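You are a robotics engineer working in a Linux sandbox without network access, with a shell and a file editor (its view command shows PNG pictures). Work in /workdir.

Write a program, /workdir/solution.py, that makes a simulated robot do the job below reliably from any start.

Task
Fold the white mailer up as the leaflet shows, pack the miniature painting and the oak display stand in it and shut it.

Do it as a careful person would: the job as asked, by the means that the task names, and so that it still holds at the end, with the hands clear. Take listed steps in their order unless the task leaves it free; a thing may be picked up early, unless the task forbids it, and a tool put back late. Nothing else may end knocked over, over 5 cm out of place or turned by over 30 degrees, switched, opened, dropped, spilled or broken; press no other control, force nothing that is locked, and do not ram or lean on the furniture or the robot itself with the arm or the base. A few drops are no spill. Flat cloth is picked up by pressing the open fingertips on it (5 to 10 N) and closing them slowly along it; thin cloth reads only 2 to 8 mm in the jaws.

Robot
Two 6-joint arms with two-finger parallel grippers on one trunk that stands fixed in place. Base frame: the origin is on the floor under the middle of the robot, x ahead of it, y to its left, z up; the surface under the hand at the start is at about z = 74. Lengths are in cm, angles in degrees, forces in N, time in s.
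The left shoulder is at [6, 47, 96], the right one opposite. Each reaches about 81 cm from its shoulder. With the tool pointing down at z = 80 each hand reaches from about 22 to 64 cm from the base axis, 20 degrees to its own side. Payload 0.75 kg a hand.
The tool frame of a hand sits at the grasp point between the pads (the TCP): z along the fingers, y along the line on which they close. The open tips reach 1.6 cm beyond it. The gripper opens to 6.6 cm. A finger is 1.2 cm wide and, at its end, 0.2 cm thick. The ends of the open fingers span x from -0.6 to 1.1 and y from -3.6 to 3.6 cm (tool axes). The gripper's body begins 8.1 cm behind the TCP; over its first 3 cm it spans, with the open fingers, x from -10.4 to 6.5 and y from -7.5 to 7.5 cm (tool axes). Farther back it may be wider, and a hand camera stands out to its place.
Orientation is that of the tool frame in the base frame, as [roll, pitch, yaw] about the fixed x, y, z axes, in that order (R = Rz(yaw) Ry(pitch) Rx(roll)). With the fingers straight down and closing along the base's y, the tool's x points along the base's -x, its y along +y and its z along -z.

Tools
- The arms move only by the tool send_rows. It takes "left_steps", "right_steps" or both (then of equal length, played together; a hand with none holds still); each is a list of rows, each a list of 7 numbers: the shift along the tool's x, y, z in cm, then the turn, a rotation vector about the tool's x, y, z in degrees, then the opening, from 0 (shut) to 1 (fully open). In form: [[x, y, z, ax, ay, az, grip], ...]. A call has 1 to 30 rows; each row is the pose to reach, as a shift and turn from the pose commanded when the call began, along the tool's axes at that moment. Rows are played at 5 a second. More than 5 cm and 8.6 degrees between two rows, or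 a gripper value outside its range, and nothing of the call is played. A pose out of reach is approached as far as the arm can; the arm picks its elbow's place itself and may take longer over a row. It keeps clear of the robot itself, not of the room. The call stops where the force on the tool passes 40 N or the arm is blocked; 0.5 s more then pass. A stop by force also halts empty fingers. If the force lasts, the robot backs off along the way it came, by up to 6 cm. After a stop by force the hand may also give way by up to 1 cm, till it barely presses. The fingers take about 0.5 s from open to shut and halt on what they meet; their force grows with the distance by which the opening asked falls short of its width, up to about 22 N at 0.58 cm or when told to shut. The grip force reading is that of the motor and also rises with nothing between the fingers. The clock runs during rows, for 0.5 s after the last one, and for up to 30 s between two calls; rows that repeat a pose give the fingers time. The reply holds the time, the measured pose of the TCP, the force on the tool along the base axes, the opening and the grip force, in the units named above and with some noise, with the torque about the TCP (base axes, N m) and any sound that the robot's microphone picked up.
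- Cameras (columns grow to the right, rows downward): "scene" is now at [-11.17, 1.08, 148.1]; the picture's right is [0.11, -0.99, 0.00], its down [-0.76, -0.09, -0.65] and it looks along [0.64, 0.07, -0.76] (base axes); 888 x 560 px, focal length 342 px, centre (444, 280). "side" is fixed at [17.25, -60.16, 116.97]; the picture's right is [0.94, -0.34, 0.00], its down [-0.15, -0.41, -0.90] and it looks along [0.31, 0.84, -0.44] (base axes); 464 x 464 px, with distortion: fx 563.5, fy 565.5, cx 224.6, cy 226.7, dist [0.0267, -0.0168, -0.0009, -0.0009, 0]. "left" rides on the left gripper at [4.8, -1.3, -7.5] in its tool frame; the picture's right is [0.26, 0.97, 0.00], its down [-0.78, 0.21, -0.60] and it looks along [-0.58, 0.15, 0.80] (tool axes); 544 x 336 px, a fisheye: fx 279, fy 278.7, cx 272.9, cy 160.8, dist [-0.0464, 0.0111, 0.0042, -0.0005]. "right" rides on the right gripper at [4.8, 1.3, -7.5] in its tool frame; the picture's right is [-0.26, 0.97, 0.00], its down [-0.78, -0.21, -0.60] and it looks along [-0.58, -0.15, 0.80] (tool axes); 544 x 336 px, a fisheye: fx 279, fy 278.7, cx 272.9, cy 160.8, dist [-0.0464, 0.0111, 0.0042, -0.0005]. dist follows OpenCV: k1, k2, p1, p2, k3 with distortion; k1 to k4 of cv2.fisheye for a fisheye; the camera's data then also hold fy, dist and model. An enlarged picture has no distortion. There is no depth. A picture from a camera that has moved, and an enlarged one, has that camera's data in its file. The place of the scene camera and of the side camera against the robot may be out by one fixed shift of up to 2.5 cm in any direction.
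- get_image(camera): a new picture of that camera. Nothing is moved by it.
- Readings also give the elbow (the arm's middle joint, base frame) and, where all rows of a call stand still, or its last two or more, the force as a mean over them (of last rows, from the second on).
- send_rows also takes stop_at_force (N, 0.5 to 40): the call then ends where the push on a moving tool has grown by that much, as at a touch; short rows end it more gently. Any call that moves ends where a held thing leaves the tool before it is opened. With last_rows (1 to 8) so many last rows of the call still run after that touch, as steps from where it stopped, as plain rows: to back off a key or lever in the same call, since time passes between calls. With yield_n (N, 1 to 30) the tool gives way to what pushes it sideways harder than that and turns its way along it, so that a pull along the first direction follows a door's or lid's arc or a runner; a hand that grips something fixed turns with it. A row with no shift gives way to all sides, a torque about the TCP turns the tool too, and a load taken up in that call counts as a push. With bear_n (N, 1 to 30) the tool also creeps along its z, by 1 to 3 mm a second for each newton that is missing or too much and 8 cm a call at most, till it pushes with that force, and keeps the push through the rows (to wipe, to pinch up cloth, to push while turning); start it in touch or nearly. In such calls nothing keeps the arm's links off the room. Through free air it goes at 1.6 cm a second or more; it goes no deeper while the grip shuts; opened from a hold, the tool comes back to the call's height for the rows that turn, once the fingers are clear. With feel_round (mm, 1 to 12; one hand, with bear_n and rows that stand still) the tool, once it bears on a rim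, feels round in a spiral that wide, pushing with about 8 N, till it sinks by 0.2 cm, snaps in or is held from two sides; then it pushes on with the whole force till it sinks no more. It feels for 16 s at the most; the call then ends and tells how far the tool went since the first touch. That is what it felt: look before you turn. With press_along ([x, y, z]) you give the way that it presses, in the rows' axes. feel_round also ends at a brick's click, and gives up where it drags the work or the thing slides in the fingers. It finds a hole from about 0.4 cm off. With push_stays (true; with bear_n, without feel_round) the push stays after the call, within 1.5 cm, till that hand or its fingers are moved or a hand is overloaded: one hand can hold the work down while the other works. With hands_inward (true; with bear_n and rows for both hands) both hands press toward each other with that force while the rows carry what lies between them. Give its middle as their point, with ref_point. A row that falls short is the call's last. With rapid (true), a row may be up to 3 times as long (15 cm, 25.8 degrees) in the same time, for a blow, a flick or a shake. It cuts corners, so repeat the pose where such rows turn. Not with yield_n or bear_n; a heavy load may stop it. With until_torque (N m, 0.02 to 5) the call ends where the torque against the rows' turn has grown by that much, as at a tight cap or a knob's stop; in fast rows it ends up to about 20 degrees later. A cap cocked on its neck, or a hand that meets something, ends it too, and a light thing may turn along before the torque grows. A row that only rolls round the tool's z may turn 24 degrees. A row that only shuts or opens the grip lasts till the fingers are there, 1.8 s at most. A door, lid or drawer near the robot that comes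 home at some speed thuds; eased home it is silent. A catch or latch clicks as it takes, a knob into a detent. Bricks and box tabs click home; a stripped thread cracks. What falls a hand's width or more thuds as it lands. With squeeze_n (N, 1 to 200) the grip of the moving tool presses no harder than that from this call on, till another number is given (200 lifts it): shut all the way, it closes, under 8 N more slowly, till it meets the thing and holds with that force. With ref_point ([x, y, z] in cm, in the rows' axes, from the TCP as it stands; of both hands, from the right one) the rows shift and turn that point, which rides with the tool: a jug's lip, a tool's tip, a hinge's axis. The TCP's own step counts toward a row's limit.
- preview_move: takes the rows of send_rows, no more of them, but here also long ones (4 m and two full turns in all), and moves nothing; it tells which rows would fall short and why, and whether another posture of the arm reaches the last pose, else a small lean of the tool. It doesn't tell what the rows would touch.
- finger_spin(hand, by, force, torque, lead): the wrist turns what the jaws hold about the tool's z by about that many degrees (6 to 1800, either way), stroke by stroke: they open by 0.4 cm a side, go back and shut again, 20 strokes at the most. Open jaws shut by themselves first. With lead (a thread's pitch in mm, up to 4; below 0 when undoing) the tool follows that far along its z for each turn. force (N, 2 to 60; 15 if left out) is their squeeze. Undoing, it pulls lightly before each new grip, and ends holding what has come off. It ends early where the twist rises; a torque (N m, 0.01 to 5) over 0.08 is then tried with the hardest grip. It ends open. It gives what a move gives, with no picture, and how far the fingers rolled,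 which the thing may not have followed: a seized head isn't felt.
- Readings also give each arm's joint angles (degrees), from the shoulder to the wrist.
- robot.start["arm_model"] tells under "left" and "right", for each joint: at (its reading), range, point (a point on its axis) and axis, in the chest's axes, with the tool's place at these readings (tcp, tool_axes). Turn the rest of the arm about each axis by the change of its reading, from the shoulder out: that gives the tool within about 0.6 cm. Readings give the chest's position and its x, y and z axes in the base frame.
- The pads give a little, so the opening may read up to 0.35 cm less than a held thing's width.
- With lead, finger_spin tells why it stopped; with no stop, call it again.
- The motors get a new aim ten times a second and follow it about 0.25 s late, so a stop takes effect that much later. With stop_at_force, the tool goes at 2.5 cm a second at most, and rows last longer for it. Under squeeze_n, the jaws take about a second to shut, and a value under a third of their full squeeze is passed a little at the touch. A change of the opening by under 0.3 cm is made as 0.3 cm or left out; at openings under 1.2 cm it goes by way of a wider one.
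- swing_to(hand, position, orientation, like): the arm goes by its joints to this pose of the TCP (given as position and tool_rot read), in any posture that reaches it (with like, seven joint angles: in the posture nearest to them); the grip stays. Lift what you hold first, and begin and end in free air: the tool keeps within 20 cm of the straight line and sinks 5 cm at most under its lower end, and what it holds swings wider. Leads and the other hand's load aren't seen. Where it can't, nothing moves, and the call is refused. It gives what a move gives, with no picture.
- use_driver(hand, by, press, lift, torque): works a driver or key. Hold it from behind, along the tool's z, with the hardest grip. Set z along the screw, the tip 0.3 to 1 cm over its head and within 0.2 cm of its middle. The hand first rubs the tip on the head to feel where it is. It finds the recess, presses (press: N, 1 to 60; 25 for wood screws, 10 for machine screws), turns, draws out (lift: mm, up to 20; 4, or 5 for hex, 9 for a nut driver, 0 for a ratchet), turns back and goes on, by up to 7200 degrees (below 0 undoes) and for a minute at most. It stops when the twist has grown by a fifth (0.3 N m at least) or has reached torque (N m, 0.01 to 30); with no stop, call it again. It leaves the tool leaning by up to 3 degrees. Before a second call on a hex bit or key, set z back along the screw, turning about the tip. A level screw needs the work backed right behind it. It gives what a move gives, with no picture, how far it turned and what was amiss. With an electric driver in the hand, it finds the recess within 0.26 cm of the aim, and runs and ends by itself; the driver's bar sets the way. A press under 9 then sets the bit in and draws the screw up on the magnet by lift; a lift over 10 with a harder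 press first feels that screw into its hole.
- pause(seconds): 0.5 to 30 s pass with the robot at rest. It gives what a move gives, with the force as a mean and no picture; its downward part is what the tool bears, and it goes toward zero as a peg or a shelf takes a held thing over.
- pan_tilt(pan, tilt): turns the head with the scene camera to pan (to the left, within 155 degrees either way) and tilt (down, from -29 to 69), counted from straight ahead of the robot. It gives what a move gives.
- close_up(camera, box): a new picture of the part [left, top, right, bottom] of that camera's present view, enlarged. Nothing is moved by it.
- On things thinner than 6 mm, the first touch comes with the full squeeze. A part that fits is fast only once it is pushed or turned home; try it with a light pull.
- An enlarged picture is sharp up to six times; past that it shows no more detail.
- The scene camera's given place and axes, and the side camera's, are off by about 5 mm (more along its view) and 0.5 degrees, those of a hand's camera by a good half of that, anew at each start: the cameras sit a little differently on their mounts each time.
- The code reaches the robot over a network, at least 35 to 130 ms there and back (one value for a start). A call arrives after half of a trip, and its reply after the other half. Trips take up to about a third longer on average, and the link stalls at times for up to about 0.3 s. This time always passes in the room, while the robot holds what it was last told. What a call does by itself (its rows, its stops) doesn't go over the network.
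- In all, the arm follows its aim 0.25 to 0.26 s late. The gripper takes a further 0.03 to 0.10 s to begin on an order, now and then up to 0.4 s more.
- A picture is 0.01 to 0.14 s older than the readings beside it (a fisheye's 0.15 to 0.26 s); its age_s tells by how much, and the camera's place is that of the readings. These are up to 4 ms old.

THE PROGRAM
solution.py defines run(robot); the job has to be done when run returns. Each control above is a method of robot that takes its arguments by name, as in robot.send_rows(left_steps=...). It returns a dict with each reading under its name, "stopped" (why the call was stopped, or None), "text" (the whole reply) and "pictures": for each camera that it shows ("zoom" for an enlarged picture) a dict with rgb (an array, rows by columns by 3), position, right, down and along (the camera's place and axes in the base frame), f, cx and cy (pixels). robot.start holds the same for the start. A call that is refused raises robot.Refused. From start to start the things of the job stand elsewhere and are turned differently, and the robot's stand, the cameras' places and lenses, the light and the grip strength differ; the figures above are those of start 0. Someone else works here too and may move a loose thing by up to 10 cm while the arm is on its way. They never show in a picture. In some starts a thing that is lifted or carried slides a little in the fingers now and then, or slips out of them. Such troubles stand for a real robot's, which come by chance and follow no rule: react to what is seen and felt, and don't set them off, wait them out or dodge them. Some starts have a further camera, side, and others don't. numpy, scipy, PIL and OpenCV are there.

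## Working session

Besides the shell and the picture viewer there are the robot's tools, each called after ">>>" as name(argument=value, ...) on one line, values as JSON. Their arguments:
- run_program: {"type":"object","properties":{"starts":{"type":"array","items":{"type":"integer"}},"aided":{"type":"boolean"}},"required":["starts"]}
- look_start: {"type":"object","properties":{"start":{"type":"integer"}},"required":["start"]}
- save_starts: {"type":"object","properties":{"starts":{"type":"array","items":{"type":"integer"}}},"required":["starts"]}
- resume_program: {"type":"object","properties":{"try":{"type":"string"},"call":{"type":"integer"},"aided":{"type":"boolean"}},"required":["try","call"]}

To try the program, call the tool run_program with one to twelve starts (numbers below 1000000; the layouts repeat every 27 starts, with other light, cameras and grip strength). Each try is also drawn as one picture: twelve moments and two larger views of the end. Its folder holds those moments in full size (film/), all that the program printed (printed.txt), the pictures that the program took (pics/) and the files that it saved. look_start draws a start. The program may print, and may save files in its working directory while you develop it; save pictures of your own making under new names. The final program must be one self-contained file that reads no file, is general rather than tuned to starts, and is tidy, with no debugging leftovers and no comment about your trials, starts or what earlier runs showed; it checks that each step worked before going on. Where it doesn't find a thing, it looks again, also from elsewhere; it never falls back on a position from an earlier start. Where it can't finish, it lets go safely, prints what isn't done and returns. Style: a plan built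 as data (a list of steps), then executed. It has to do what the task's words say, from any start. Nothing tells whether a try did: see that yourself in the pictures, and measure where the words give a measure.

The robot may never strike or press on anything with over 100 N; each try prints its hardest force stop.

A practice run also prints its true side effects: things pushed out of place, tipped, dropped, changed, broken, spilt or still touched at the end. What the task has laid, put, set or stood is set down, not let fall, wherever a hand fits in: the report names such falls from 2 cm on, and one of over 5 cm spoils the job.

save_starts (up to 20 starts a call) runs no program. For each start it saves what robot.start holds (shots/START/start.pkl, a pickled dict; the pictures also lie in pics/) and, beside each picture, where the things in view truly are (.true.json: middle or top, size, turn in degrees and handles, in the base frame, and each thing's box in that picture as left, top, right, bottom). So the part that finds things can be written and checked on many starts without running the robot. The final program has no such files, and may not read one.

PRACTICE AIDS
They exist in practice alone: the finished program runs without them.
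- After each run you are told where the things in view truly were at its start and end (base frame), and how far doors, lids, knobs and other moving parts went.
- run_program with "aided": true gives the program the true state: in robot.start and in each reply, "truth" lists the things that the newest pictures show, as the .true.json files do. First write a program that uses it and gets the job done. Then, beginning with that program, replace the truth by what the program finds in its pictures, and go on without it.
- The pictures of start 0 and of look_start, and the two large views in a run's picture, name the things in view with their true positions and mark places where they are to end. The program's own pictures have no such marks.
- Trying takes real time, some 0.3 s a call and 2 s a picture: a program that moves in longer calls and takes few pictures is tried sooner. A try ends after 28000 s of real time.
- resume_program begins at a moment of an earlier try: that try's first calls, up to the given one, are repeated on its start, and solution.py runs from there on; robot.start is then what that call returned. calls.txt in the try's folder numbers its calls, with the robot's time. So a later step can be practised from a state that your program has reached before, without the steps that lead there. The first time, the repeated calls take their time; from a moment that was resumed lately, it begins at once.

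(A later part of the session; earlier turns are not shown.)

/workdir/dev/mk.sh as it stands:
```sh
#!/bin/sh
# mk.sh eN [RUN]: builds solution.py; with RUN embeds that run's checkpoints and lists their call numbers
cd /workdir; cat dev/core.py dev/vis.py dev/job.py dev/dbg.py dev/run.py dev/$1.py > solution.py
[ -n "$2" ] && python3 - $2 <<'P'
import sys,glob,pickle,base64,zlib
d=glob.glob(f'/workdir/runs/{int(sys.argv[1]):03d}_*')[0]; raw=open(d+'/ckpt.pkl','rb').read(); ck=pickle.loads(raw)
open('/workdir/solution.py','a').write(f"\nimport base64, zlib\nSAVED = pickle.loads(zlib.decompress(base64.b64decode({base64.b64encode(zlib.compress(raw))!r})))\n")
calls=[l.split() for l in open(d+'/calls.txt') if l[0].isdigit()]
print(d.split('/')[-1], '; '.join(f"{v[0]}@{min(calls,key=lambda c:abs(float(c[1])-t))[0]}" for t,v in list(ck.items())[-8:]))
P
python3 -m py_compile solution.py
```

```bash
cd /workdir; cat dev/vis.py
```

```text
# ---------------------------------------------------------------- the mailer's shape
THICK = 0.3


def _panels():
    """name: (parent, point on the crease, way out from the crease, cut edges), all in the flat blank's frame."""
    def arc(cx, cy, r, a, b, n=5):
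        return [(cx+r*cosd(t), cy+r*sind(t)) for t in np.linspace(a, b, n)]
    ear = [(8.97, 5.95), (13.75, 5.95), (14.1, 6.3), (14.1, 9.75), (11.6, 11.2), (8.97, 11.37)]
    inner = [(15.92, 5.4), (21.4, 5.07), (21.4, 4.05), (21.7, 3.95), (21.7, 2.0), (21.4, 1.9)]
    tuck = [(7.7, 22.5), *arc(5.6, 25.7, 2.1, 0, 90)]
    out = {
        'floor': (None, (0, 0), (0, 0), [[(-9.32, -5.65)], [(9.32, -5.65)], [(9.32, 5.65)], [(-9.32, 5.65)]]),
        'front': ('floor', (0, -5.65), (0, -1), [[(8.97, -5.65)], [(8.97, -11.55), *arc(0, -11.55, 1.25, 0, 180), (-8.97, -11.55)], [(-8.97, -5.65)]]),
        'back': ('floor', (0, 5.65), (0, 1), [[(8.97, 5.65)], [(8.97, 11.55)], [(-8.97, 11.55)], [(-8.97, 5.65)]]),
        'lid': ('back', (0, 11.55), (0, 1), [[(8.18, 11.55)], [(8.18, 22.5)], [(-8.18, 22.5)], [(-8.18, 11.55)]]),
        'tuck': ('lid', (0, 22.5), (0, 1), [tuck+[(-x, y) for x, y in tuck[::-1]]])}
    for side, s in (('left', -1), ('right', 1)):
        def put(name, parent, x, cuts):
            out[f'{side} {name}'] = (parent, (s*x, 0), (s, 0), [[(s*a, b) for a, b in cut] for cut in cuts])
        put('front ear', 'front', 8.99, [[(x, -y) for x, y in ear]])
        put('back ear', 'back', 8.99, [ear])
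        put('outer', 'floor', 9.32, [[(9.32, 5.8), (15.22, 5.8)], [(15.22, -5.8), (9.32, -5.8)]])
        put('top', f'{side} outer', 15.22, [[(15.22, 5.4), (15.92, 5.4)], [(15.92, -5.4), (15.22, -5.4)]])
        put('inner', f'{side} top', 15.92, [inner+[(x, -y) for x, y in inner[::-1]]])
        put('wing', 'lid', 8.18, [[(8.18, 11.85), (9, 12), (10, 12.45), (11, 13.35), (12, 14.7), (13.1, 16.4), (13.1, 20.1), (8.18, 21.82)]])
    return out


PANELS = _panels()
OUTLINES = {name: np.array([p for cut in cuts for p in cut], float) for name, (_, _, _, cuts) in PANELS.items()}


def _rim(name, spacing=0.5):
    """Points along a panel's cut edges, and the way out of the panel at each."""
    x, y = OUTLINES[name].T
    sense = np.sign(np.sum(x*np.roll(y, -1)-y*np.roll(x, -1)))
    rim = []
    for cut in PANELS[name][3]:
        for a, b in zip(np.array(cut[:-1]), np.array(cut[1:])):
            n = int(round(np.linalg.norm(b-a)/spacing)); d = unit(b-a)
            rim += [(*(a+(b-a)*(i+0.5)/n), sense*d[1], -sense*d[0]) for i in range(n)]
    return np.array(rim).reshape(-1, 4)


RIMS = {name: _rim(name) for name in PANELS}


def placed(state):
    """Rotation and origin of every panel, for a state with x, y, yaw and the creases' angles."""
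    out = {'floor': (rot('z', state['yaw']), np.array([state['x'], state['y'], TABLE+THICK/2]))}
    for name, (parent, at, way, _) in PANELS.items():
        if parent:
            R, p = out[parent]; at = np.array([*at, 0.]); a = state.get(name, 0.)
            K = np.array([[0, 0, -way[0]], [0, 0, -way[1]], [way[0], way[1], 0]])
            fold = np.eye(3)+sind(a)*K+(1-cosd(a))*K@K
            out[name] = (R@fold, p+R@(at-fold@at))
    return out


# ---------------------------------------------------------------- cameras
class View:
    def __init__(self, picture, pivot=None, mount=0.):
        self.rgb = np.asarray(picture['rgb'])[..., :3].astype(np.uint8)
        self.at = np.array(picture['position'], float)+mount
        self.pivot = self.at if pivot is None else pivot
        self.axes = Rot.from_matrix(np.column_stack([picture[k] for k in ('right', 'down', 'along')])).as_matrix()
        self.f = np.array([picture['f'], picture.get('fy') or picture['f']], float)
        self.centre = np.array([picture['cx'], picture['cy']], float)
        self.dist = picture.get('dist'); self.fisheye = 'fish' in str(picture.get('model'))

    def pixels(self, points, state={}):
        at, axes = self.pose(state)
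        v = (np.asarray(points, float)-at)@axes
        if self.fisheye:
            r = np.hypot(v[..., 0], v[..., 1])+1e-9; t = np.arctan2(r, v[..., 2])
            scale = t*(1+sum(k*t**(2*i+2) for i, k in enumerate(self.dist)))/r
        else:
            scale = 1/np.maximum(v[..., 2], 1e-3)
        return v[..., :2]*scale[..., None]*self.f+self.centre

    def pose(self, state):
        shift = np.array([state.get('cam '+k, 0.) for k in 'xyz']); twist = np.array([state.get('cam r'+k, 0.) for k in 'xyz'])
        R = turn(twist)
        return self.pivot+shift+R@(self.at-self.pivot), R@self.axes

    def sample(self, image, px):
        return cv2.remap(image, px[..., 0].astype(np.float32)-HALF, px[..., 1].astype(np.float32)-HALF, cv2.INTER_LINEAR, borderMode=cv2.BORDER_REPLICATE)

    def inside(self, px, margin=3):
        return np.all((px > margin) & (px < np.array(self.rgb.shape[1::-1])-margin), axis=-1)


HALF = 0.5


def hidden(points, eye, panels, own):
    """Which points another panel hides from the eye."""
    out = np.zeros(len(points), bool)
    for name, (R, p) in panels.items():
        a = (eye-p)@R; b = (points-p)@R
        t = a[2]/(a[2]-b[:, 2]+1e-9)
        hit = (a+t[:, None]*(b-a))[:, :2]
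        poly = OUTLINES[name]; nxt = np.roll(poly, -1, 0)
        dy = nxt[:, 1]-poly[:, 1]
        crossing = ((poly[:, 1] > hit[:, 1:]) != (nxt[:, 1] > hit[:, 1:])) & (hit[:, :1] < poly[:, 0]+(hit[:, 1:]-poly[:, 1])*(nxt[:, 0]-poly[:, 0])/np.where(dy, dy, 1))
        out |= (crossing.sum(1) % 2 == 1) & (t > 0) & (t < 1) & (np.abs(b[:, 2]) > THICK) & (own != name)
    return out


def snap(view, light, edges, state, spread, reaches, floor):
    """Moves the values named in spread (their likely errors) till a shape's edges lie on those in the picture.

    edges(state, sight) gives points on the edges, the way out of the shape and along the edge at each, and, if sight
    is set, which of them show. The shape is lighter than floor in the picture light, and its surround darker."""
    keys = list(spread); sigma = np.array([spread[k] for k in keys]); first = np.array([state.get(k, 0.) for k in keys]); value = first.copy()

    def at(values):
        return {**state, **dict(zip(keys, values))}

    def seen(values):
        return view.pixels(edges(at(values), False)[0], at(values))
    for reach in reaches:
        now = at(value); points, out, along, shown = edges(now, True); px = seen(value)
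        tangent = view.pixels(points+0.1*along, now)-px; normal = tangent[:, ::-1]*[1, -1]; normal /= np.linalg.norm(normal, axis=1, keepdims=True)+1e-9
        widen = np.sum((view.pixels(points+0.1*out, now)-px)*normal, 1)/0.1; normal *= np.sign(widen)[:, None]
        scale = view.f[0]/np.linalg.norm(points-view.pose(now)[0], axis=1)
        steps = np.linspace(-1, 1, 41)*np.maximum(reach*scale, 3)[:, None]
        line = px[:, None]+steps[..., None]*normal[:, None]
        gap = np.maximum(1.2, 0.03*scale)[:, None, None]*normal[:, None]
        before = sum(view.sample(light, line-gap+k*tangent[:, None]) for k in (-1.5, 0, 1.5))/3
        after = sum(view.sample(light, line+gap+k*tangent[:, None]) for k in (-1.5, 0, 1.5))/3
        drop = (before-after)/(before+20)*(before > floor)
        best = np.argmax(drop*(1-0.3*np.linspace(-1, 1, 41)**2), 1); rows = np.arange(len(px))
        weight = np.clip(drop-0.7*drop[rows, best][:, None], 0, None)*(np.abs(np.arange(41)-best[:, None]) <= 6)+1e-12
        shown = shown & view.inside(px) & (np.abs(widen) > 0.12*scale)
        good = shown & (drop[rows, best] > 0.12) & (best > 0) & (best < 40)
        target = px+((weight*steps).sum(1)/weight.sum(1))[:, None]*normal

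        def misses(values):
            return (np.sum((seen(values)-target)*normal, 1)/scale)[good]
        miss = misses(value); step = np.zeros(len(keys))
        slope = np.column_stack([(misses(value+d)-miss)/0.01 for d in np.diag(sigma*0.01)])
        for tol in reach*np.array([0.5, 0.3, 0.2, 0.2, 0.2]):
            w = 1/(1+((miss+slope@step)/tol)**2)**2/(3*tol)**2
            firmness = slope.T@(slope*w[:, None])+np.eye(len(keys))
            step = -np.linalg.solve(firmness, slope.T@(w*miss)+(value-first)/sigma)
        value = value+step*sigma
    on = np.zeros(len(px), bool); on[good] = np.abs(misses(value)) < 0.08
    return dict(state=at(value), error=dict(zip(keys, sigma*np.sqrt(np.diag(np.linalg.inv(firmness))))), px=seen(value), on=on, vis=shown)


def fit(view, state, spread, reaches=(1.0, 0.5, 0.25, 0.12), use=None):
    """Lays the mailer's cut edges on those in the picture."""
    names = [n for n in (use or PANELS) if len(RIMS[n])]
    own = np.concatenate([[n]*len(RIMS[n]) for n in names]); face = {}

    def edges(now, sight):
        panels = placed(now); eye = view.pose(now)[0]
        if sight:
            face.update({n: np.sign((eye-panels[n][1])@panels[n][0][:, 2])*THICK/2 for n in names})
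        points = np.concatenate([RIMS[n][:, :2]@panels[n][0].T[:2]+face[n]*panels[n][0][:, 2]+panels[n][1] for n in names])
        if not sight:
            return (points,)
        out = np.concatenate([RIMS[n][:, 2:]@panels[n][0].T[:2] for n in names])
        along = np.concatenate([RIMS[n][:, :1:-1]*[1, -1]@panels[n][0].T[:2] for n in names])
        return points, out, along, ~hidden(points, eye, panels, own)
    light = cv2.GaussianBlur(view.rgb[..., [0, 2]].min(2).astype(np.float32), (0, 0), 0.8)
    result = snap(view, light, edges, state, spread, reaches, 70)
    result.update(found={n: int(result['on'][own == n].sum()) for n in names}, shown={n: int(result['vis'][own == n].sum()) for n in names})
    return result


FINGER = dict(near=0.85, far=-0.19, end=1.62, thick=0.08, flank=0.32, recess=0.08, ridge=0.19, back=0.47)


def fit_fingers(view, tcp, R, gap, spread={}):
    """How far the hand camera sits from its given place, in base axes, by the outline of the fingertips."""
    def edges(now, sight):
        points, out, along = [], [], []
        for s in (-1, 1):
            near = np.array([now['near'], s*gap/2, now['end']]); far = np.array([now['far'], s*gap/2, now['end']])
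            for a, b, way, n in ((near+0.2*(far-near), far+0.2*(near-far), [0, 0, 1], 8),
                                 (far+0.3*np.array([-now['flank'], s*now['recess'], -1]), far+2.2*np.array([-now['flank'], s*now['recess'], -1]), [-1, -s, 0], 12),
                                 (near+[0, s*now['thick'], 0]+0.3*np.array([now['ridge'], s*now['back'], -1]), near+[0, s*now['thick'], 0]+2.2*np.array([now['ridge'], s*now['back'], -1]), [1, s, 0], 12)):
                points += list(np.linspace(a, b, n)); out += [unit(way)]*n; along += [unit(b-a)]*n
        return np.array(points)@R.T+tcp, np.array(out)@R.T, np.array(along)@R.T, True
    dark = 255-cv2.GaussianBlur(np.minimum(view.rgb.max(2), 125).astype(np.float32), (0, 0), 0.8)*2
    shape = np.array(edges(FINGER, True)[:2]); inner, outer = shape[0]-0.12*shape[1], shape[0]+0.12*shape[1]
    grid = np.stack(np.meshgrid(*[np.arange(-0.7, 0.71, 0.07)]*3), -1).reshape(-1, 1, 3)
    contrast = np.minimum(view.sample(dark, view.pixels(inner-grid))-view.sample(dark, view.pixels(outer-grid)), 60).mean(1)
    guess = dict(zip(('cam x', 'cam y', 'cam z'), grid[np.argmax(contrast), 0]))
    return snap(view, dark, edges, {**FINGER, **guess}, spread or dict.fromkeys(guess, 0.3), (0.25, 0.12, 0.08), 80)
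```

```bash
cd /workdir; cat dev/job.py; cat dev/run.py; cat dev/e8.py; cat dev/dbg.py; cat dev/mock.py
```

```text
# ---------------------------------------------------------------- the job
CAMERA = [f'cam {k}' for k in ('x', 'y', 'z', 'rx', 'ry', 'rz')]
SIDE = {'left': -1, 'right': 1}
OTHER = {'left': 'right', 'right': 'left'}
X, Y = np.eye(3)[:2]
HINGE, WALL = 5.65, 5.9


def lean(to_x, to_y, x):
    """Tool axes for a hand whose wrist leans by these angles toward the mailer's X and Y."""
    return frame([-np.tan(np.radians(to_x)), -np.tan(np.radians(to_y)), -1], x)


class Job(Rig):
    def __init__(self, robot):
        super().__init__(robot)
        self.state = {}
        self.usual = {hand: None for hand in HANDS}

    @property
    def axes(self):
        return rot('z', self.state['yaw'])

    @property
    def origin(self):
        return np.array([self.state['x'], self.state['y'], TABLE])

    def aim(self, at, R, gap=OPEN, side=0, push=0., bite=0.):
        """An aim given in the mailer's frame; push is downward."""
        return Aim(self.origin+self.axes@np.array(at, float), self.axes@R, gap, side, -push*UP, bite)

    def find_mounts(self):
        for hand, arm in self.arms.items():
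            p, R = arm.read()
            found = fit_fingers(View(self.robot.get_image(camera=hand)['pictures'][hand]), p, R, arm.gap)
            arm.mount = R.T@[found['state'][k] for k in CAMERA[:3]]

    def look(self, hand, moved=0.5, turned=2., **creases):
        """Finds where the mailer is as against this hand's fingertips."""
        arm = self.arms[hand]; p, R = arm.read(); first = self.usual[hand] is None
        view = View(self.robot.get_image(camera=hand)['pictures'][hand], p+R@TIP, R@arm.mount)
        doubt = [0.4]*3+[3.]*3 if first else [0.25]*3+[1.]*3
        found = fit(view, {**self.state, **dict(zip(CAMERA, np.zeros(6) if first else self.usual[hand]))}, {'x': moved, 'y': moved, 'yaw': turned, **dict(zip(CAMERA, doubt)), **creases},
                    (2.5, 1.5, 1., 0.5, 0.25, 0.12) if first else (1., 0.5, 0.25, 0.12))
        error = np.array([found['state'].pop(k) for k in CAMERA]); self.state = found['state']
        arm.shift, arm.twist = error[:3], error[3:]
        arm.aim = replace(arm.now(), gap=arm.aim.gap, bite=arm.aim.bite)
        if first:
            self.usual[hand] = error
        print('look', hand, error, np.array([self.state[k] for k in ('x', 'y', 'yaw')]), {k: round(self.state[k]) for k in creases}, int(found['on'].sum()), int(found['vis'].sum()))

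    def act(self, ways, **options):
        stopped = self.move(ways, **options)
        if stopped:
            raise Failed(stopped)

    def rise(self, *hands, height=14.):
        ways = {}
        for hand in hands:
            aim = self.arms[hand].aim
            ways[hand] = [replace(aim, push=np.zeros(3)), replace(aim, at=np.array([*aim.at[:2], max(aim.at[2], TABLE+height)]), push=np.zeros(3))]
        self.move(ways, step=3.)

    def aside(self, *hands):
        self.travel({hand: Aim(np.array([30, -26.*SIDE[hand]+4, TABLE+17]), frame(-UP, [-1, 0, 0])) for hand in hands})

    def hold(self, hand, at, R, push=15.):
        """Presses the blank down with shut fingers."""
        self.travel({hand: self.aim([*at, 9], R, 0)})
        self.move({hand: self.aim([*at, 1.2], R, 0)}, free=True)
        self.act({hand: [self.aim([*at, THICK], R, 0), self.aim([*at, THICK], R, 0, push=push)]}, step=0.5)

    def calibrate(self):
        for hand in HANDS:
            s = SIDE[hand]
            self.travel({hand: self.aim([s*14, 0, 13], lean(s*12, 0, s*X))})
            self.look(hand, 0.1, 0.3)

    def drag(self, x, y, yaw, reach=12.5):
        def both(z, push=0.):
            return {hand: self.aim([SIDE[hand]*reach, 0, z], lean(SIDE[hand]*12, 0, SIDE[hand]*X), 0, push=push) for hand in HANDS}
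        self.travel(both(3)); self.act(both(THICK), step=0.7); self.act(both(THICK, 7))
        self.state.update(x=x, y=y, yaw=yaw)
        self.act(both(THICK, 7), step=0.8, spin=3); self.act(both(THICK)); self.move(both(5))

    def straddle(self, hand, name, crease, out, length, x, strokes):
        """Lifts a flap off the table: one finger stands just inside its crease, the other grips its edge, and the hand rolls."""
        arm = self.arms[hand]; out = np.array(out, float); R = frame(-UP, x); side = -int(np.sign(R[:, 1]@out)); wide = min(OPEN, length+0.8)
        axis = np.cross(out, UP); level = -np.degrees(0.27/wide)

        def at(roll, z=THICK, gap=wide, **more):
            return self.aim(np.array([*crease, z])-0.35*out, turn(roll*axis)@R, gap, side, **more)
        self.travel({hand: at(level, 7)}); self.move({hand: at(level, 3)}, free=True); self.look(hand, **{name: 5})
        self.move({hand: at(level, 1.2)}, free=True); self.settle(hand); self.look(hand, 0.2, 0.5); self.move({hand: at(level, 1.)}, free=True); self.settle(hand)
        self.act({hand: at(level)}, step=0.3); rep(self, 'down', hand)
        for roll in strokes:
            angle = self.state.get(name, 0.); grip = 0.2+length*cosd(angle); push = 12 if angle < 15 else 6
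            self.act({hand: at(level, push=push)})
            self.act({hand: at(level, gap=grip, bite=1.2, push=push)}, squeeze_n=10, hold=2); rep(self, 'close', hand)
            self.act({hand: [at(roll/2, gap=grip-0.1, bite=1.2, push=push), at(roll, gap=grip-0.4, bite=1.2, push=push)]}, spin=3); rep(self, 'roll', hand)
            self.state[name] = 0.48*(angle+roll-level)
            self.act({hand: [at(roll, push=3), at(level, push=3)]}); rep(self, 'back', hand)

    def lift_side(self, hand):
        s = SIDE[hand]
        self.straddle(hand, f'{hand} inner', (s*15.92, 0), s*X, 5.48, Y, [50]); self.rise(hand, height=8); self.aside(hand)

    def lift_ear(self, hand='left'):
        s = SIDE[hand]
        self.straddle(hand, f'{hand} back ear', (s*8.99, 8.2), s*X, 5.11, Y, [42]); self.rise(hand, height=8)

    def front_wall(self, hand='left', along=-4.):
        self.straddle(hand, 'front', (along, -HINGE), -Y, WALL, X, [55, 52])
        R = frame(-UP, X); outer = -int(np.sign(R[1, 1]))

        def at(angle, radius, roll, gap, side=0, off=0., **more):
            point = [along, -HINGE-radius*cosd(angle)-off*sind(angle), THICK/2+radius*sind(angle)-off*cosd(angle)]
            return self.aim(point, rot('x', -roll)@R, gap, side, **more)
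        self.act({hand: [at(90, 0.15, -2, 4.5, -outer, -0.3, push=3), at(90, 0.15, -2, 0.3, -outer, -0.3, push=3, bite=0.3)]}, squeeze_n=200); rep(self, 'shut', hand)
        self.act({hand: at(130, 0.5, 40, 0.3, bite=0.3, push=5)}); rep(self, 'roll', hand)
        self.act({hand: [at(90, 0.5, 0, 0.3, bite=0.3, push=3), at(90, 0.5, 0, 5, -outer, -0.3), at(90, 3, 0, 5, -outer, -0.3)]}); rep(self, 'open', hand)
        self.act({hand: [at(80, 3, -5, 3), at(80, 3, -5, 0.3, bite=0.3)]}, hold=1); rep(self, 'pinch', hand)
        self.act({hand: [at(a, 3, a-90, 0.3, bite=0.3, push=5) for a in (90, 105, 120, 138)]}); rep(self, 'roll', hand)
        self.act({hand: [at(138, 3, 40, 2, outer, 0.15), at(140, 3, 20, 4.5, outer, 0.15), at(142, 3, 0, 5, outer, 0.15)]}); rep(self, 'open', hand)
        self.act({hand: [at(a, 3, 0, 5, outer, 0.15) for a in (150, 160, 168)]}, step=0.5); rep(self, 'flat', hand)
        self.act({hand: [at(a, 3, 0, 5, outer, 0.15) for a in (150, 120)]+[at(90, 3, 0, 5, outer, 2.)]}, step=0.7); rep(self, 'free', hand)
        self.rise(hand, height=10)

def run(robot):
    j = Job(robot); done = restore(j) if 'SAVED' in globals() else None
    names = [n for n, _ in STEPS]
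    try:
        for name, step in STEPS[names.index(done)+1 if done else 0:]:
            print('==', name); step(j); j.last = robot.pause(seconds=0.5); mark(j, name)
            robot.get_image(camera='scene'); print('  ', brief(robot.pause(seconds=0.5)))
    except Failed as e:
        print('FAILED', e); zoom(j, j.origin+[0, 0, 4], 22)
    finally: pickle.dump(TRACE, open('trace.pkl', 'wb'))
def sync(j):
    j.robot.get_image(camera='scene'); j.state.update(true_state(j.robot.pause(seconds=0.5)))
def begin(j):
    j.state = true_state(j.robot.start); j.find_mounts()
    for h in HANDS: j.rise(h, height=20)
    j.aside(*HANDS); j.calibrate()
def park(j, hand, name, to):
    t = thing(j.robot.start, name); P = np.array([*t['centre'][:2], TABLE]); yaw = (t['yaw']+90) % 180-90; R = rot('z', yaw)@frame(-UP, [-1, 0, 0])
    j.travel({hand: Aim(P+8*UP, R)}); j.act({hand: Aim(P+0.7*UP, R)}); j.act({hand: Aim(P+0.7*UP, R, 4.2, bite=1)}, squeeze_n=12, hold=3); j.rise(hand, height=5)
    R = frame(-UP, [-1, 0, 0]); P = np.array([*to, TABLE])
    j.act({hand: [Aim(P+5*UP, R, 4.2, bite=1), Aim(P+0.7*UP, R, 4.2, bite=1)]}); j.act({hand: Aim(P+0.7*UP, R)}, hold=1); j.rise(hand)
STEPS = [('begin', begin), ('park', lambda j: park(j, 'right', 'oak display stand', (48, -28))),
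         ('drag', lambda j: (j.drag(33.5, 4, -90), j.aside(*HANDS), sync(j))),
         ('sideL', lambda j: j.lift_side('left')), ('sideR', lambda j: j.lift_side('right')), ('ear', lambda j: j.lift_ear()),
         ('front', lambda j: (j.front_wall(), j.aside('left'), zoom(j, j.origin, 25)))]

# ---- debugging aids
import pickle
np.set_printoptions(precision=2, suppress=True, linewidth=200)
SHORT = {'left': 'L', 'right': 'R', 'front': 'f', 'back': 'b', 'ear': 'E', 'wall': '', 'outer': 'out', 'inner': 'in', 'top': 'top', 'lid': 'lid', 'wing': 'W', 'tuck': 'tuck', 'flap': ''}
def angles(reply):
    return {''.join(SHORT[w] for w in t['name'].split()[2:]): t['now'] for t in reply.get('truth', []) if 'now' in t}
def thing(reply, name):
    return next((t for t in reply.get('truth', []) if t['name'] == name), None)
def brief(reply, lim=0.9):
    b = thing(reply, 'white mailer')
    return (f"box {b['centre'][0]},{b['centre'][1]},{b['yaw']:.0f}"+(f" tilt{b['tilt']}" if b['tilt'] else '')+' ' if b else '')+' '.join(f'{k}={v:.0f}' for k, v in sorted(angles(reply).items()) if abs(v) > lim)
def true_state(reply):
    b = thing(reply, 'white mailer'); st = dict(x=b['centre'][0], y=b['centre'][1], yaw=b['yaw'])
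    for t in reply.get('truth', []):
        if 'now' in t: st[t['name'][13:].replace('wall top', 'top').replace(' wall', '').replace('lid wing', 'wing').replace(' flap', '')] = t['now']
    return st
def zoom(job, P, half):
    scene = job.robot.get_image(camera='scene')['pictures']['scene'] if not hasattr(job, '_scene') else job._scene; job._scene = scene
    d = np.array(P)-scene['position']; w = d@scene['along']
    u = scene['cx']+scene['f']*(d@scene['right'])/w; v = scene['cy']+scene['f']*(d@scene['down'])/w
    hw = half*scene['f']/w; hh = hw*560/888
    return job.robot.close_up(camera='scene', box=[int(u-hw), int(v-hh), int(u+hw), int(v+hh)])
TRACE = []
_send = Rig.send
def send(self, rows, **o):
    r = _send(self, rows, **o)
    TRACE.append(({h: a.command for h, a in self.arms.items()}, {k: v for k, v in self.last.items() if k not in ('pictures', 'text')}))
    notes = [l for l in self.last['text'].split('\n') if not l.startswith(('left_', 'right_', 'time', 'chest', 'head', 'left joints', 'right joints')) and 'stops so far' not in l]
    if notes: print('  !', notes)
    return r
Rig.send = send
def rep(job, tag, *hands):
    out = []
    for h in hands:
        a = job.arms[h]; n = a.now(); B = job.axes
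        out.append(f"{h[0]}: {B.T@(n.tip(a.aim.side)-job.origin)} miss{np.linalg.norm(n.tip(a.aim.side)-a.aim.at):.1f} gap {a.gap} g{job.last[h+'_gripper_force']:.0f} F{(B.T@a.force).round()}")
    print(tag, *out, brief(job.last))

CKPT = {}
def mark(job, name):
    CKPT[round(job.last['time'], 1)] = (name, pickle.dumps({k: v for k, v in job.__dict__.items() if k not in ('robot', 'last', 'arms', '_scene')}),
        pickle.dumps({h: {k: (v.__dict__ if k == 'aim' else v) for k, v in a.__dict__.items() if k != 'rig'} for h, a in job.arms.items()}))
    pickle.dump(CKPT, open('ckpt.pkl', 'wb'))
def restore(job):
    """Name of the step that was last done, when resumed."""
    if job.last['time'] < 0.05: return None
    t = min(SAVED, key=lambda k: abs(k-job.last['time'])); name, a, b = SAVED[t]; CKPT.update({k: v for k, v in SAVED.items() if k <= t})
    job.__dict__.update(pickle.loads(a))
    for h, d in pickle.loads(b).items(): job.arms[h].__dict__.update({**d, 'aim': Aim(**d['aim'])})
    print('resumed after', name, t, job.last['time']); return name
"""mock.py [start] [first step]: runs solution.py on an ideal arm; prints reach, joint margins and clearances per step."""
import sys, pickle, numpy as np
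G = {'__name__': 'sol'}; exec(open('/workdir/solution.py').read(), G); G.pop('SAVED', None); globals().update({k: v for k, v in G.items() if not k.startswith('__')})
def boxpts(x, y, b, d=1.0):
    g = np.stack(np.meshgrid(*[np.linspace(u, v, max(2, int(abs(v-u)/d)+1)) for u, v in (x, y, b)]), -1).reshape(-1, 3); g[:, 2] = 1.62-g[:, 2]; return g
def body(h, gap):
    f = []
    for b in np.arange(2., 8.9, 0.5):
        c = min(b, 5.7)
        for s in (-1, 1): f += [(x, s*(gap/2+y), 1.62-b) for x in np.linspace(-0.19-0.32*c, 0.85+0.19*c, 4) for y in (0.08*c, 0.1+0.45*c)]
    return dict(finger=np.array(f), rail=boxpts((-3.2, 3.2), (-7.5, 7.5), (8.8, 11.8)), d405=boxpts((-10.4, -3), (-2.5, 2.5), (11, 15.5)),
                cam=boxpts((3, 6.5), (-3, .5) if h == 'left' else (-.5, 3), (9, 11)), wrist=boxpts((-2.8, 2.8), (-2.8, 2.8), (11.8, 24), 1.4))
def panel_dist(P, state, names):
    best = (99, '')
    for n, (R, p) in placed(state).items():
        if n not in names: continue
        b = (P-p)@R; poly = OUTLINES[n].astype(np.float32); near = np.argsort(np.abs(b[:, 2])+np.linalg.norm(np.maximum(0, np.maximum(poly.min(0)-b[:, :2], b[:, :2]-poly.max(0))), axis=1))[:12]
        for v in b[near]:
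            d = np.hypot(max(0, -cv2.pointPolygonTest(poly, (float(v[0]), float(v[1])), True)), v[2])-0.15
            if d < best[0]: best = (d, n)
    return best
class Mock:
    Refused = Exception
    def __init__(s, st):
        s.start = st; s.t = 0; s.pose = {h: (np.array(st[h+'_position']), rpy(st[h+'_tool_rot'])) for h in HANDS}; s.gap = dict.fromkeys(HANDS, 6.6)
        s.q = {h: np.delete(np.array(st[h+'_joint angles'], float), 2) for h in HANDS}; s.worst = {}; s.job = None
    def reply(s):
        r = dict(time=s.t, stopped=None, text='', pictures={})
        for h in HANDS:
            r.update({h+'_position': s.pose[h][0], h+'_tool_rot': Rot.from_matrix(s.pose[h][1]).as_euler('xyz', degrees=True), h+'_finger_gap': s.gap[h], h+'_joint angles': np.insert(s.q[h], 2, 0), h+'_contact_force': [0, 0, 0], h+'_gripper_force': 0})
        return r
    def note(s, key, v, what=''):
        if v < s.worst.get(key, (1e9,))[0]: s.worst[key] = (v, f'{what}@{s.job.axes.T@(s.pose[s.h][0]+s.pose[s.h][1]@TIP-s.job.origin).round(0)}'.replace(' ', '') if 0 else f'{what}@'+','.join(f'{c:.0f}' for c in s.job.axes.T@(s.pose[s.h][0]+s.pose[s.h][1]@TIP-s.job.origin)))
    def check(s, hands):
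        pts = {h: {k: v@s.pose[h][1].T+s.pose[h][0] for k, v in body(h, s.gap[h]).items()} for h in HANDS}
        for h in hands:
            s.h = h; q = s.q[h]; m = np.minimum(q-LOW, HIGH-q); s.note(h[0]+' limit', m.min(), f'j{m.argmin()}'); s.note(h[0]+' q4', abs(q[4]))
            s.note(h[0]+' stretch', 60.6-np.linalg.norm(chain(h, q)[2][3]-SHOULDER[h]))
            for k, P in pts[h].items():
                if k != 'finger': s.note(h[0]+' table', P[:, 2].min()-74, k)
                s.note(h[0]+' plate', np.hypot(np.maximum(P[:, 0]-17, 0), np.maximum(P[:, 2]-83.3, 0)).min(), k)
                s.note(h[0]+' counter', np.hypot(np.maximum(P[:, 1]+38, 0), np.maximum(P[:, 2]-91, 0)).min(), k)
                s.note(h[0]+' leaflet', 62-P[:, 0].max(), k)
                d, n = panel_dist(P, s.job.state, [n for n in PANELS if n not in s.moving]); s.note(h[0]+(' fcard' if k == 'finger' else ' card'), d, k+'/'+n)
        from scipy.spatial import cKDTree
        A, B = (np.concatenate(list(pts[h].values())) for h in HANDS); s.note('hands', cKDTree(A).query(B)[0].min())
    def send_rows(s, left_steps=None, right_steps=None, **o):
        st = {h: (r, *s.pose[h]) for h, r in (('left', left_steps), ('right', right_steps)) if r}
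        n = len(next(iter(st.values()))[0])
        for i in range(n):
            for h, (r, p, R) in st.items():
                s.pose[h] = (p+R@r[i][:3], R@turn(r[i][3:6])); s.q[h] = ik(h, *s.pose[h], s.q[h]); s.gap[h] = s.job.arms[h].aim.gap if 0 else max(r[i][6]*6.6, 0)
            if s.on and (i % 2 or i == n-1): s.check(list(st))
        s.t += n*0.2+0.5; return s.reply()
    def pause(s, seconds): s.t += seconds; return s.reply()
st = pickle.load(open(f'/workdir/shots/{sys.argv[1]}/start.pkl', 'rb'))
import json; st['truth'] = json.load(open(f'/workdir/shots/{sys.argv[1]}/pics/000_scene.true.json'))
if isinstance(st['truth'], dict): st['truth'] = next(v for v in st['truth'].values() if isinstance(v, list))
G['SAG'][:] = 0; G['LAG'][:] = 0; G['STIFF'][:] = 1e9
for k in ('rep', 'zoom', 'sync'): G[k] = lambda *a, **k: None
J = G['Job']; J.look = J.find_mounts = lambda *a, **k: None; G['Rig'].send = G['_send']
m = Mock(st); j = m.job = J(m); m.on = False; LIM = {'limit': 8, 'q4': 15, 'stretch': 6, 'table': 2.5, 'plate': 1.5, 'counter': 2, 'leaflet': 2, 'card': 1.2, 'fcard': 0.3, 'hands': 2.5}
MOVING = G.get('MOVING', {})
for name, step in G['STEPS']:
    m.on = m.on or len(sys.argv) < 3 or name == sys.argv[2]; m.worst = {}; m.moving = MOVING.get(name, ())
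    try: step(j)
    except Failed as e:
        import traceback; print('FAILED', name, e, [f'{f.name}:{f.lineno}' for f in traceback.extract_tb(e.__traceback__)][1:-1]); break
    finally:
        if m.on: print(f'{name} t={m.t:.0f}:', '; '.join(f'{k} {v:.1f} {w}' for k, (v, w) in m.worst.items() if v < LIM[k.split()[-1]]))
```

```bash
cd /workdir; ls runs; cat dev/tools.py; cat dev/sheet.py
```

```text
003_start3
004_start0
005_start0
006_start22
007_start22
008_start22
009_start22
010_start4
011_start4
012_start4
013_start4
014_start4
015_start4
016_start4
017_start4
018_start4
019_start4
020_start4
021_start20
022_start4
023_start4
024_start4
025_start4
026_start4
027_start4
import json, glob, os
exec(open('/workdir/dev/core.py').read()); exec(open('/workdir/dev/vis.py').read())
def load(png):
    d = json.load(open(png[:-4]+'.json')); d['rgb'] = cv2.imread(png)[..., ::-1].copy(); return d
def draw(view, res, scale=2):
    im = cv2.resize(view.rgb[..., ::-1], None, fx=scale, fy=scale, interpolation=cv2.INTER_CUBIC)
    for p, on, vis in zip(res['px'], res['on'], res['vis']):
        if vis: cv2.circle(im, tuple(int(v) for v in (p*scale-0.5)*16), 24, (0, 200, 0) if on else (0, 0, 255), -1, cv2.LINE_AA, 4)
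    return im
"""sheet.py RUN [pattern] [cols] [width] [slice] : contact sheet of a run's pictures -> tmp/a.png"""
import sys, glob, cv2, numpy as np, os
run=glob.glob(f'/workdir/runs/{int(sys.argv[1]):03d}_*')[0]
pat=sys.argv[2] if len(sys.argv)>2 else 'zoom'
cols=int(sys.argv[3]) if len(sys.argv)>3 else 3
w=int(sys.argv[4]) if len(sys.argv)>4 else 500
fs=sorted(glob.glob(run+'/film/*.png')) if pat=='film' else sorted(f for p in pat.split(',') for f in glob.glob(f'{run}/pics/*{p}*.png') if not os.path.basename(f).startswith('000'))
if len(sys.argv)>5:
    fs=eval('fs['+sys.argv[5]+']') if ':' in sys.argv[5] else [fs[int(i)] for i in sys.argv[5].split(',')]
ims=[]
for f in fs:
    im=cv2.resize(cv2.imread(f),(w,int(w*560/888)),interpolation=cv2.INTER_AREA)
    cv2.putText(im,os.path.basename(f)[:-4],(3,14),0,0.5,(0,0,255),1); ims.append(im)
while len(ims)%cols: ims.append(np.zeros_like(ims[0]))
cv2.imwrite('/workdir/tmp/a.png',np.vstack([np.hstack(ims[i:i+cols]) for i in range(0,len(ims),cols)]))
print(len(fs))
```

View /workdir/start0/pics/000_scene.png

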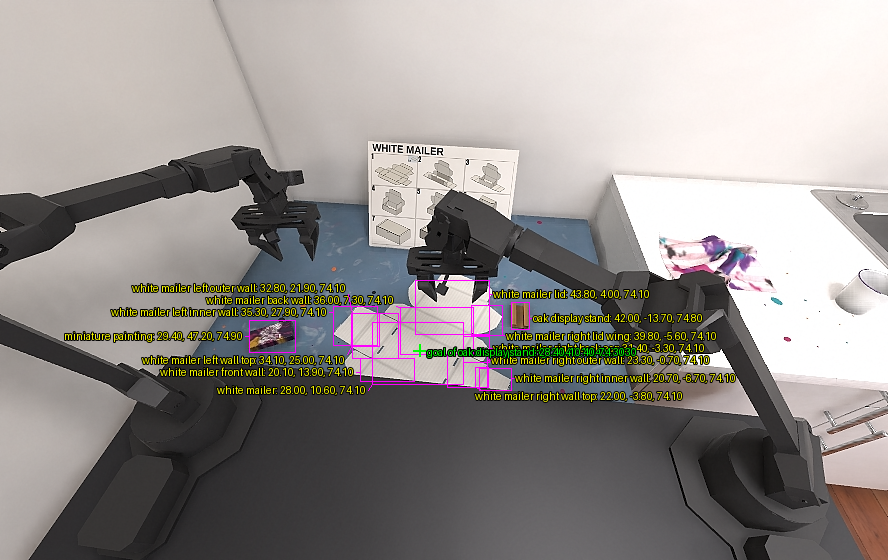

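```bash
cd /workdir; dev/mk.sh e8; time python3 dev/mock.py 4; ls runs/005_start0/pics | head -20; ls runs/027_start4 runs/027_start4/film; tail -30 runs/027_start4/printed.txt
```

```text
begin t=10: r stretch 3.9 @16,2,24
park t=22: 
drag t=36: 
sideL t=62: l table 2.2 rail@-17,-0,2
sideR t=87: r limit 3.6 j1@17,-0,2; r stretch 3.2 @17,-0,2; r table 2.2 rail@17,-0,2
ear t=106: l limit 0.4 j1@-10,8,2; l stretch 1.7 @-10,8,2
front t=163: l limit 7.7 j1@-4,-3,2; l stretch 4.6 @-4,-3,2; l plate 0.0 rail@-4,-9,0; l fcard -0.1 finger/front@-4,-7,1; l table 1.5 rail@-4,-7,3
000_left.json
000_left.png
000_right.json
000_right.png
000_scene.json
000_scene.png
000_side.json
000_side.png
005_zoom.json
005_zoom.png
007_zoom.json
007_zoom.png
008_zoom.json
008_zoom.png
009_left.json
009_left.png
012_zoom.json
012_zoom.png
013_zoom.json
013_zoom.png
runs/027_start4:
calls.txt
film
film.png
pics
printed.txt
solution.py
trace.pkl

runs/027_start4/film:
00_0s.png
01_7s.png
02_12s.png
03_18s.png
04_27s.png
05_44s.png
06_50s.png
07_62s.png
08_92s.png
09_127s.png
10_139s.png
11_145s.png
open l: [-3.92 -5.34  0.29] miss0.1 gap 6.52 g0 F[0. 7. 1.] box 36.4,12.7,-126 f=25
close l: [-3.92 -5.49  0.29] miss0.2 gap 5.05 g3 F[ -1. -15.  19.] box 36.3,12.8,-126 f=25
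50 l: [-4.06 -5.44  0.49] miss0.2 gap 4.77 g5 F[ -2. -15.  12.] box 36.3,12.8,-126 f=78
open l: [-3.83 -5.29  0.31] miss0.2 gap 6.59 g0 F[ 4. 11.  0.] box 36.4,12.7,-126 f=36
close l: [-3.91 -5.51  0.31] miss0.2 gap 4.37 g0 F[ -0. -11.  19.] box 36.3,12.9,-126 f=36
50 l: [-4.11 -5.34  0.42] miss0.2 gap 4.82 g8 F[ -1. -18.  15.] box 36.2,12.8,-126 f=80
open l: [-3.86 -5.34  0.3 ] miss0.2 gap 6.59 g0 F[ 2. 11. -1.] box 36.3,12.8,-126 f=42
shut l: [-3.89 -5.2   0.3 ] miss0.2 gap 0.34 g9 F[ -1. -16.  12.] box 36.4,12.7,-126 f=82
pinch 95 6.6 l: [-3.93 -5.42  1.04] miss0.2 gap 6.59 g0 F[ -2. -13.   3.] box 37.5,11.8,-127 f=42
pinch 90 0.3 l: [-3.96 -4.86  1.49] miss1.1 gap 0.21 g26 F[ 0. 13.  9.] box 36.9,12.4,-126 f=86
pinch 120 0.3 l: [-4.11 -4.8   1.36] miss0.9 gap 0.21 g26 F[-0. -8. 16.] box 36.3,12.7,-126 f=116
pinch 95 0.3 l: [-3.95 -5.3   1.45] miss0.8 gap 0.2 g26 F[-1.  7. 14.] box 36.3,12.7,-126 f=95
pinch 95 6.6 l: [-3.98 -5.64  0.88] miss0.3 gap 6.58 g0 F[ 1. -0.  2.] box 36.6,12.6,-126 f=59
pinch 90 0.3 l: [-3.98 -5.7   0.53] miss0.2 gap 0.2 g26 F[ 1. 14. -1.] box 36.2,13.0,-125 f=89
pinch 138 0.3 l: [-4.1  -5.38  0.55] miss0.2 gap 0.24 g26 F[ -2. -19.   8.] box 36.2,12.9,-125 f=134
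pinch 95 0.3 l: [-3.97 -5.66  0.6 ] miss0.2 gap 0.2 g26 F[ 1. 12.  0.] box 36.2,13.0,-125 f=95
pinch 95 6.6 l: [-3.95 -5.72  1.  ] miss0.2 gap 6.59 g0 F[ 0. -1. -9.] box 36.2,13.0,-125 f=70
pinch 90 0.3 l: [-3.94 -5.61  0.77] miss0.1 gap 0.2 g26 F[ 1. 12.  0.] box 36.2,12.9,-126 f=89
pinch 138 0.3 l: [-4.06 -5.24  0.61] miss0.1 gap 0.21 g26 F[ -1. -18.  11.] box 36.1,12.9,-125 LfE=-1 RfE=-1 f=136
pinch 95 0.3 l: [-3.96 -5.68  0.78] miss0.1 gap 0.2 g26 F[-0. 11.  2.] box 36.1,12.9,-125 LfE=-1 RfE=-1 f=95
pinch 95 6.6 l: [-3.92 -5.62  1.02] miss0.2 gap 6.58 g0 F[ 1. -2. -9.] box 36.1,12.9,-125 LfE=-1 RfE=-1 f=82
box 36.1,12.9,-125 LfE=-1 RfE=-1 f=82
pinch 90 0.3 l: [-4.04 -5.7   0.73] miss0.1 gap 0.2 g26 F[ 1. 15. -0.] box 36.1,12.9,-126 LfE=-1 RfE=-1 f=89
pinch 75 0.3 l: [-3.82 -5.79  0.73] miss0.2 gap 0.2 g27 F[2. 7. 1.] box 36.2,12.9,-126 LfE=-1 RfE=-1 f=75
pinch 85 6.6 l: [-3.97 -5.61  1.08] miss0.1 gap 6.59 g0 F[ -0. -12.   3.] box 36.2,12.9,-126 LfE=-1 RfE=-1 f=75
pinch 90 0.3 l: [-4.01 -5.57  0.85] miss0.1 gap 0.2 g26 F[ -1. -10.  12.] box 36.2,12.9,-126 LfE=-1 RfE=-1 f=89
pinch 138 0.3 l: [-4.16 -5.21  0.64] miss0.2 gap 0.2 g26 F[ -1. -15.  12.] box 36.0,13.0,-126 LfE=-2 RfE=-2 f=136
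pinch 95 0.3 l: [-4.05 -5.7   0.85] miss0.1 gap 0.2 g26 F[-0.  9.  6.] box 36.0,13.0,-126 LfE=-1 RfE=-1 f=95
pinch 95 6.6 l: [-4.1  -5.62  1.09] miss0.1 gap 6.58 g0 F[-1. -3. -9.] box 36.0,13.0,-126 LfE=-1 RfE=-1 f=82
box 36.0,13.0,-126 LfE=-1 RfE=-1 f=82
real	0m4.246s
user	0m4.262s
sys	0m0.079s
```

```bash
cd /workdir; python3 dev/sheet.py 5 zoom 3 600; cp tmp/a.png tmp/b.png; python3 - <<'P'
import cv2
for f in ['005','007','008','012','013']:
    print(f, cv2.imread(f'/workdir/runs/005_start0/pics/{f}_zoom.png').shape)
P
```

```text
20
005 (560, 888, 3)
007 (560, 888, 3)
008 (560, 888, 3)
012 (560, 888, 3)
013 (560, 888, 3)
```

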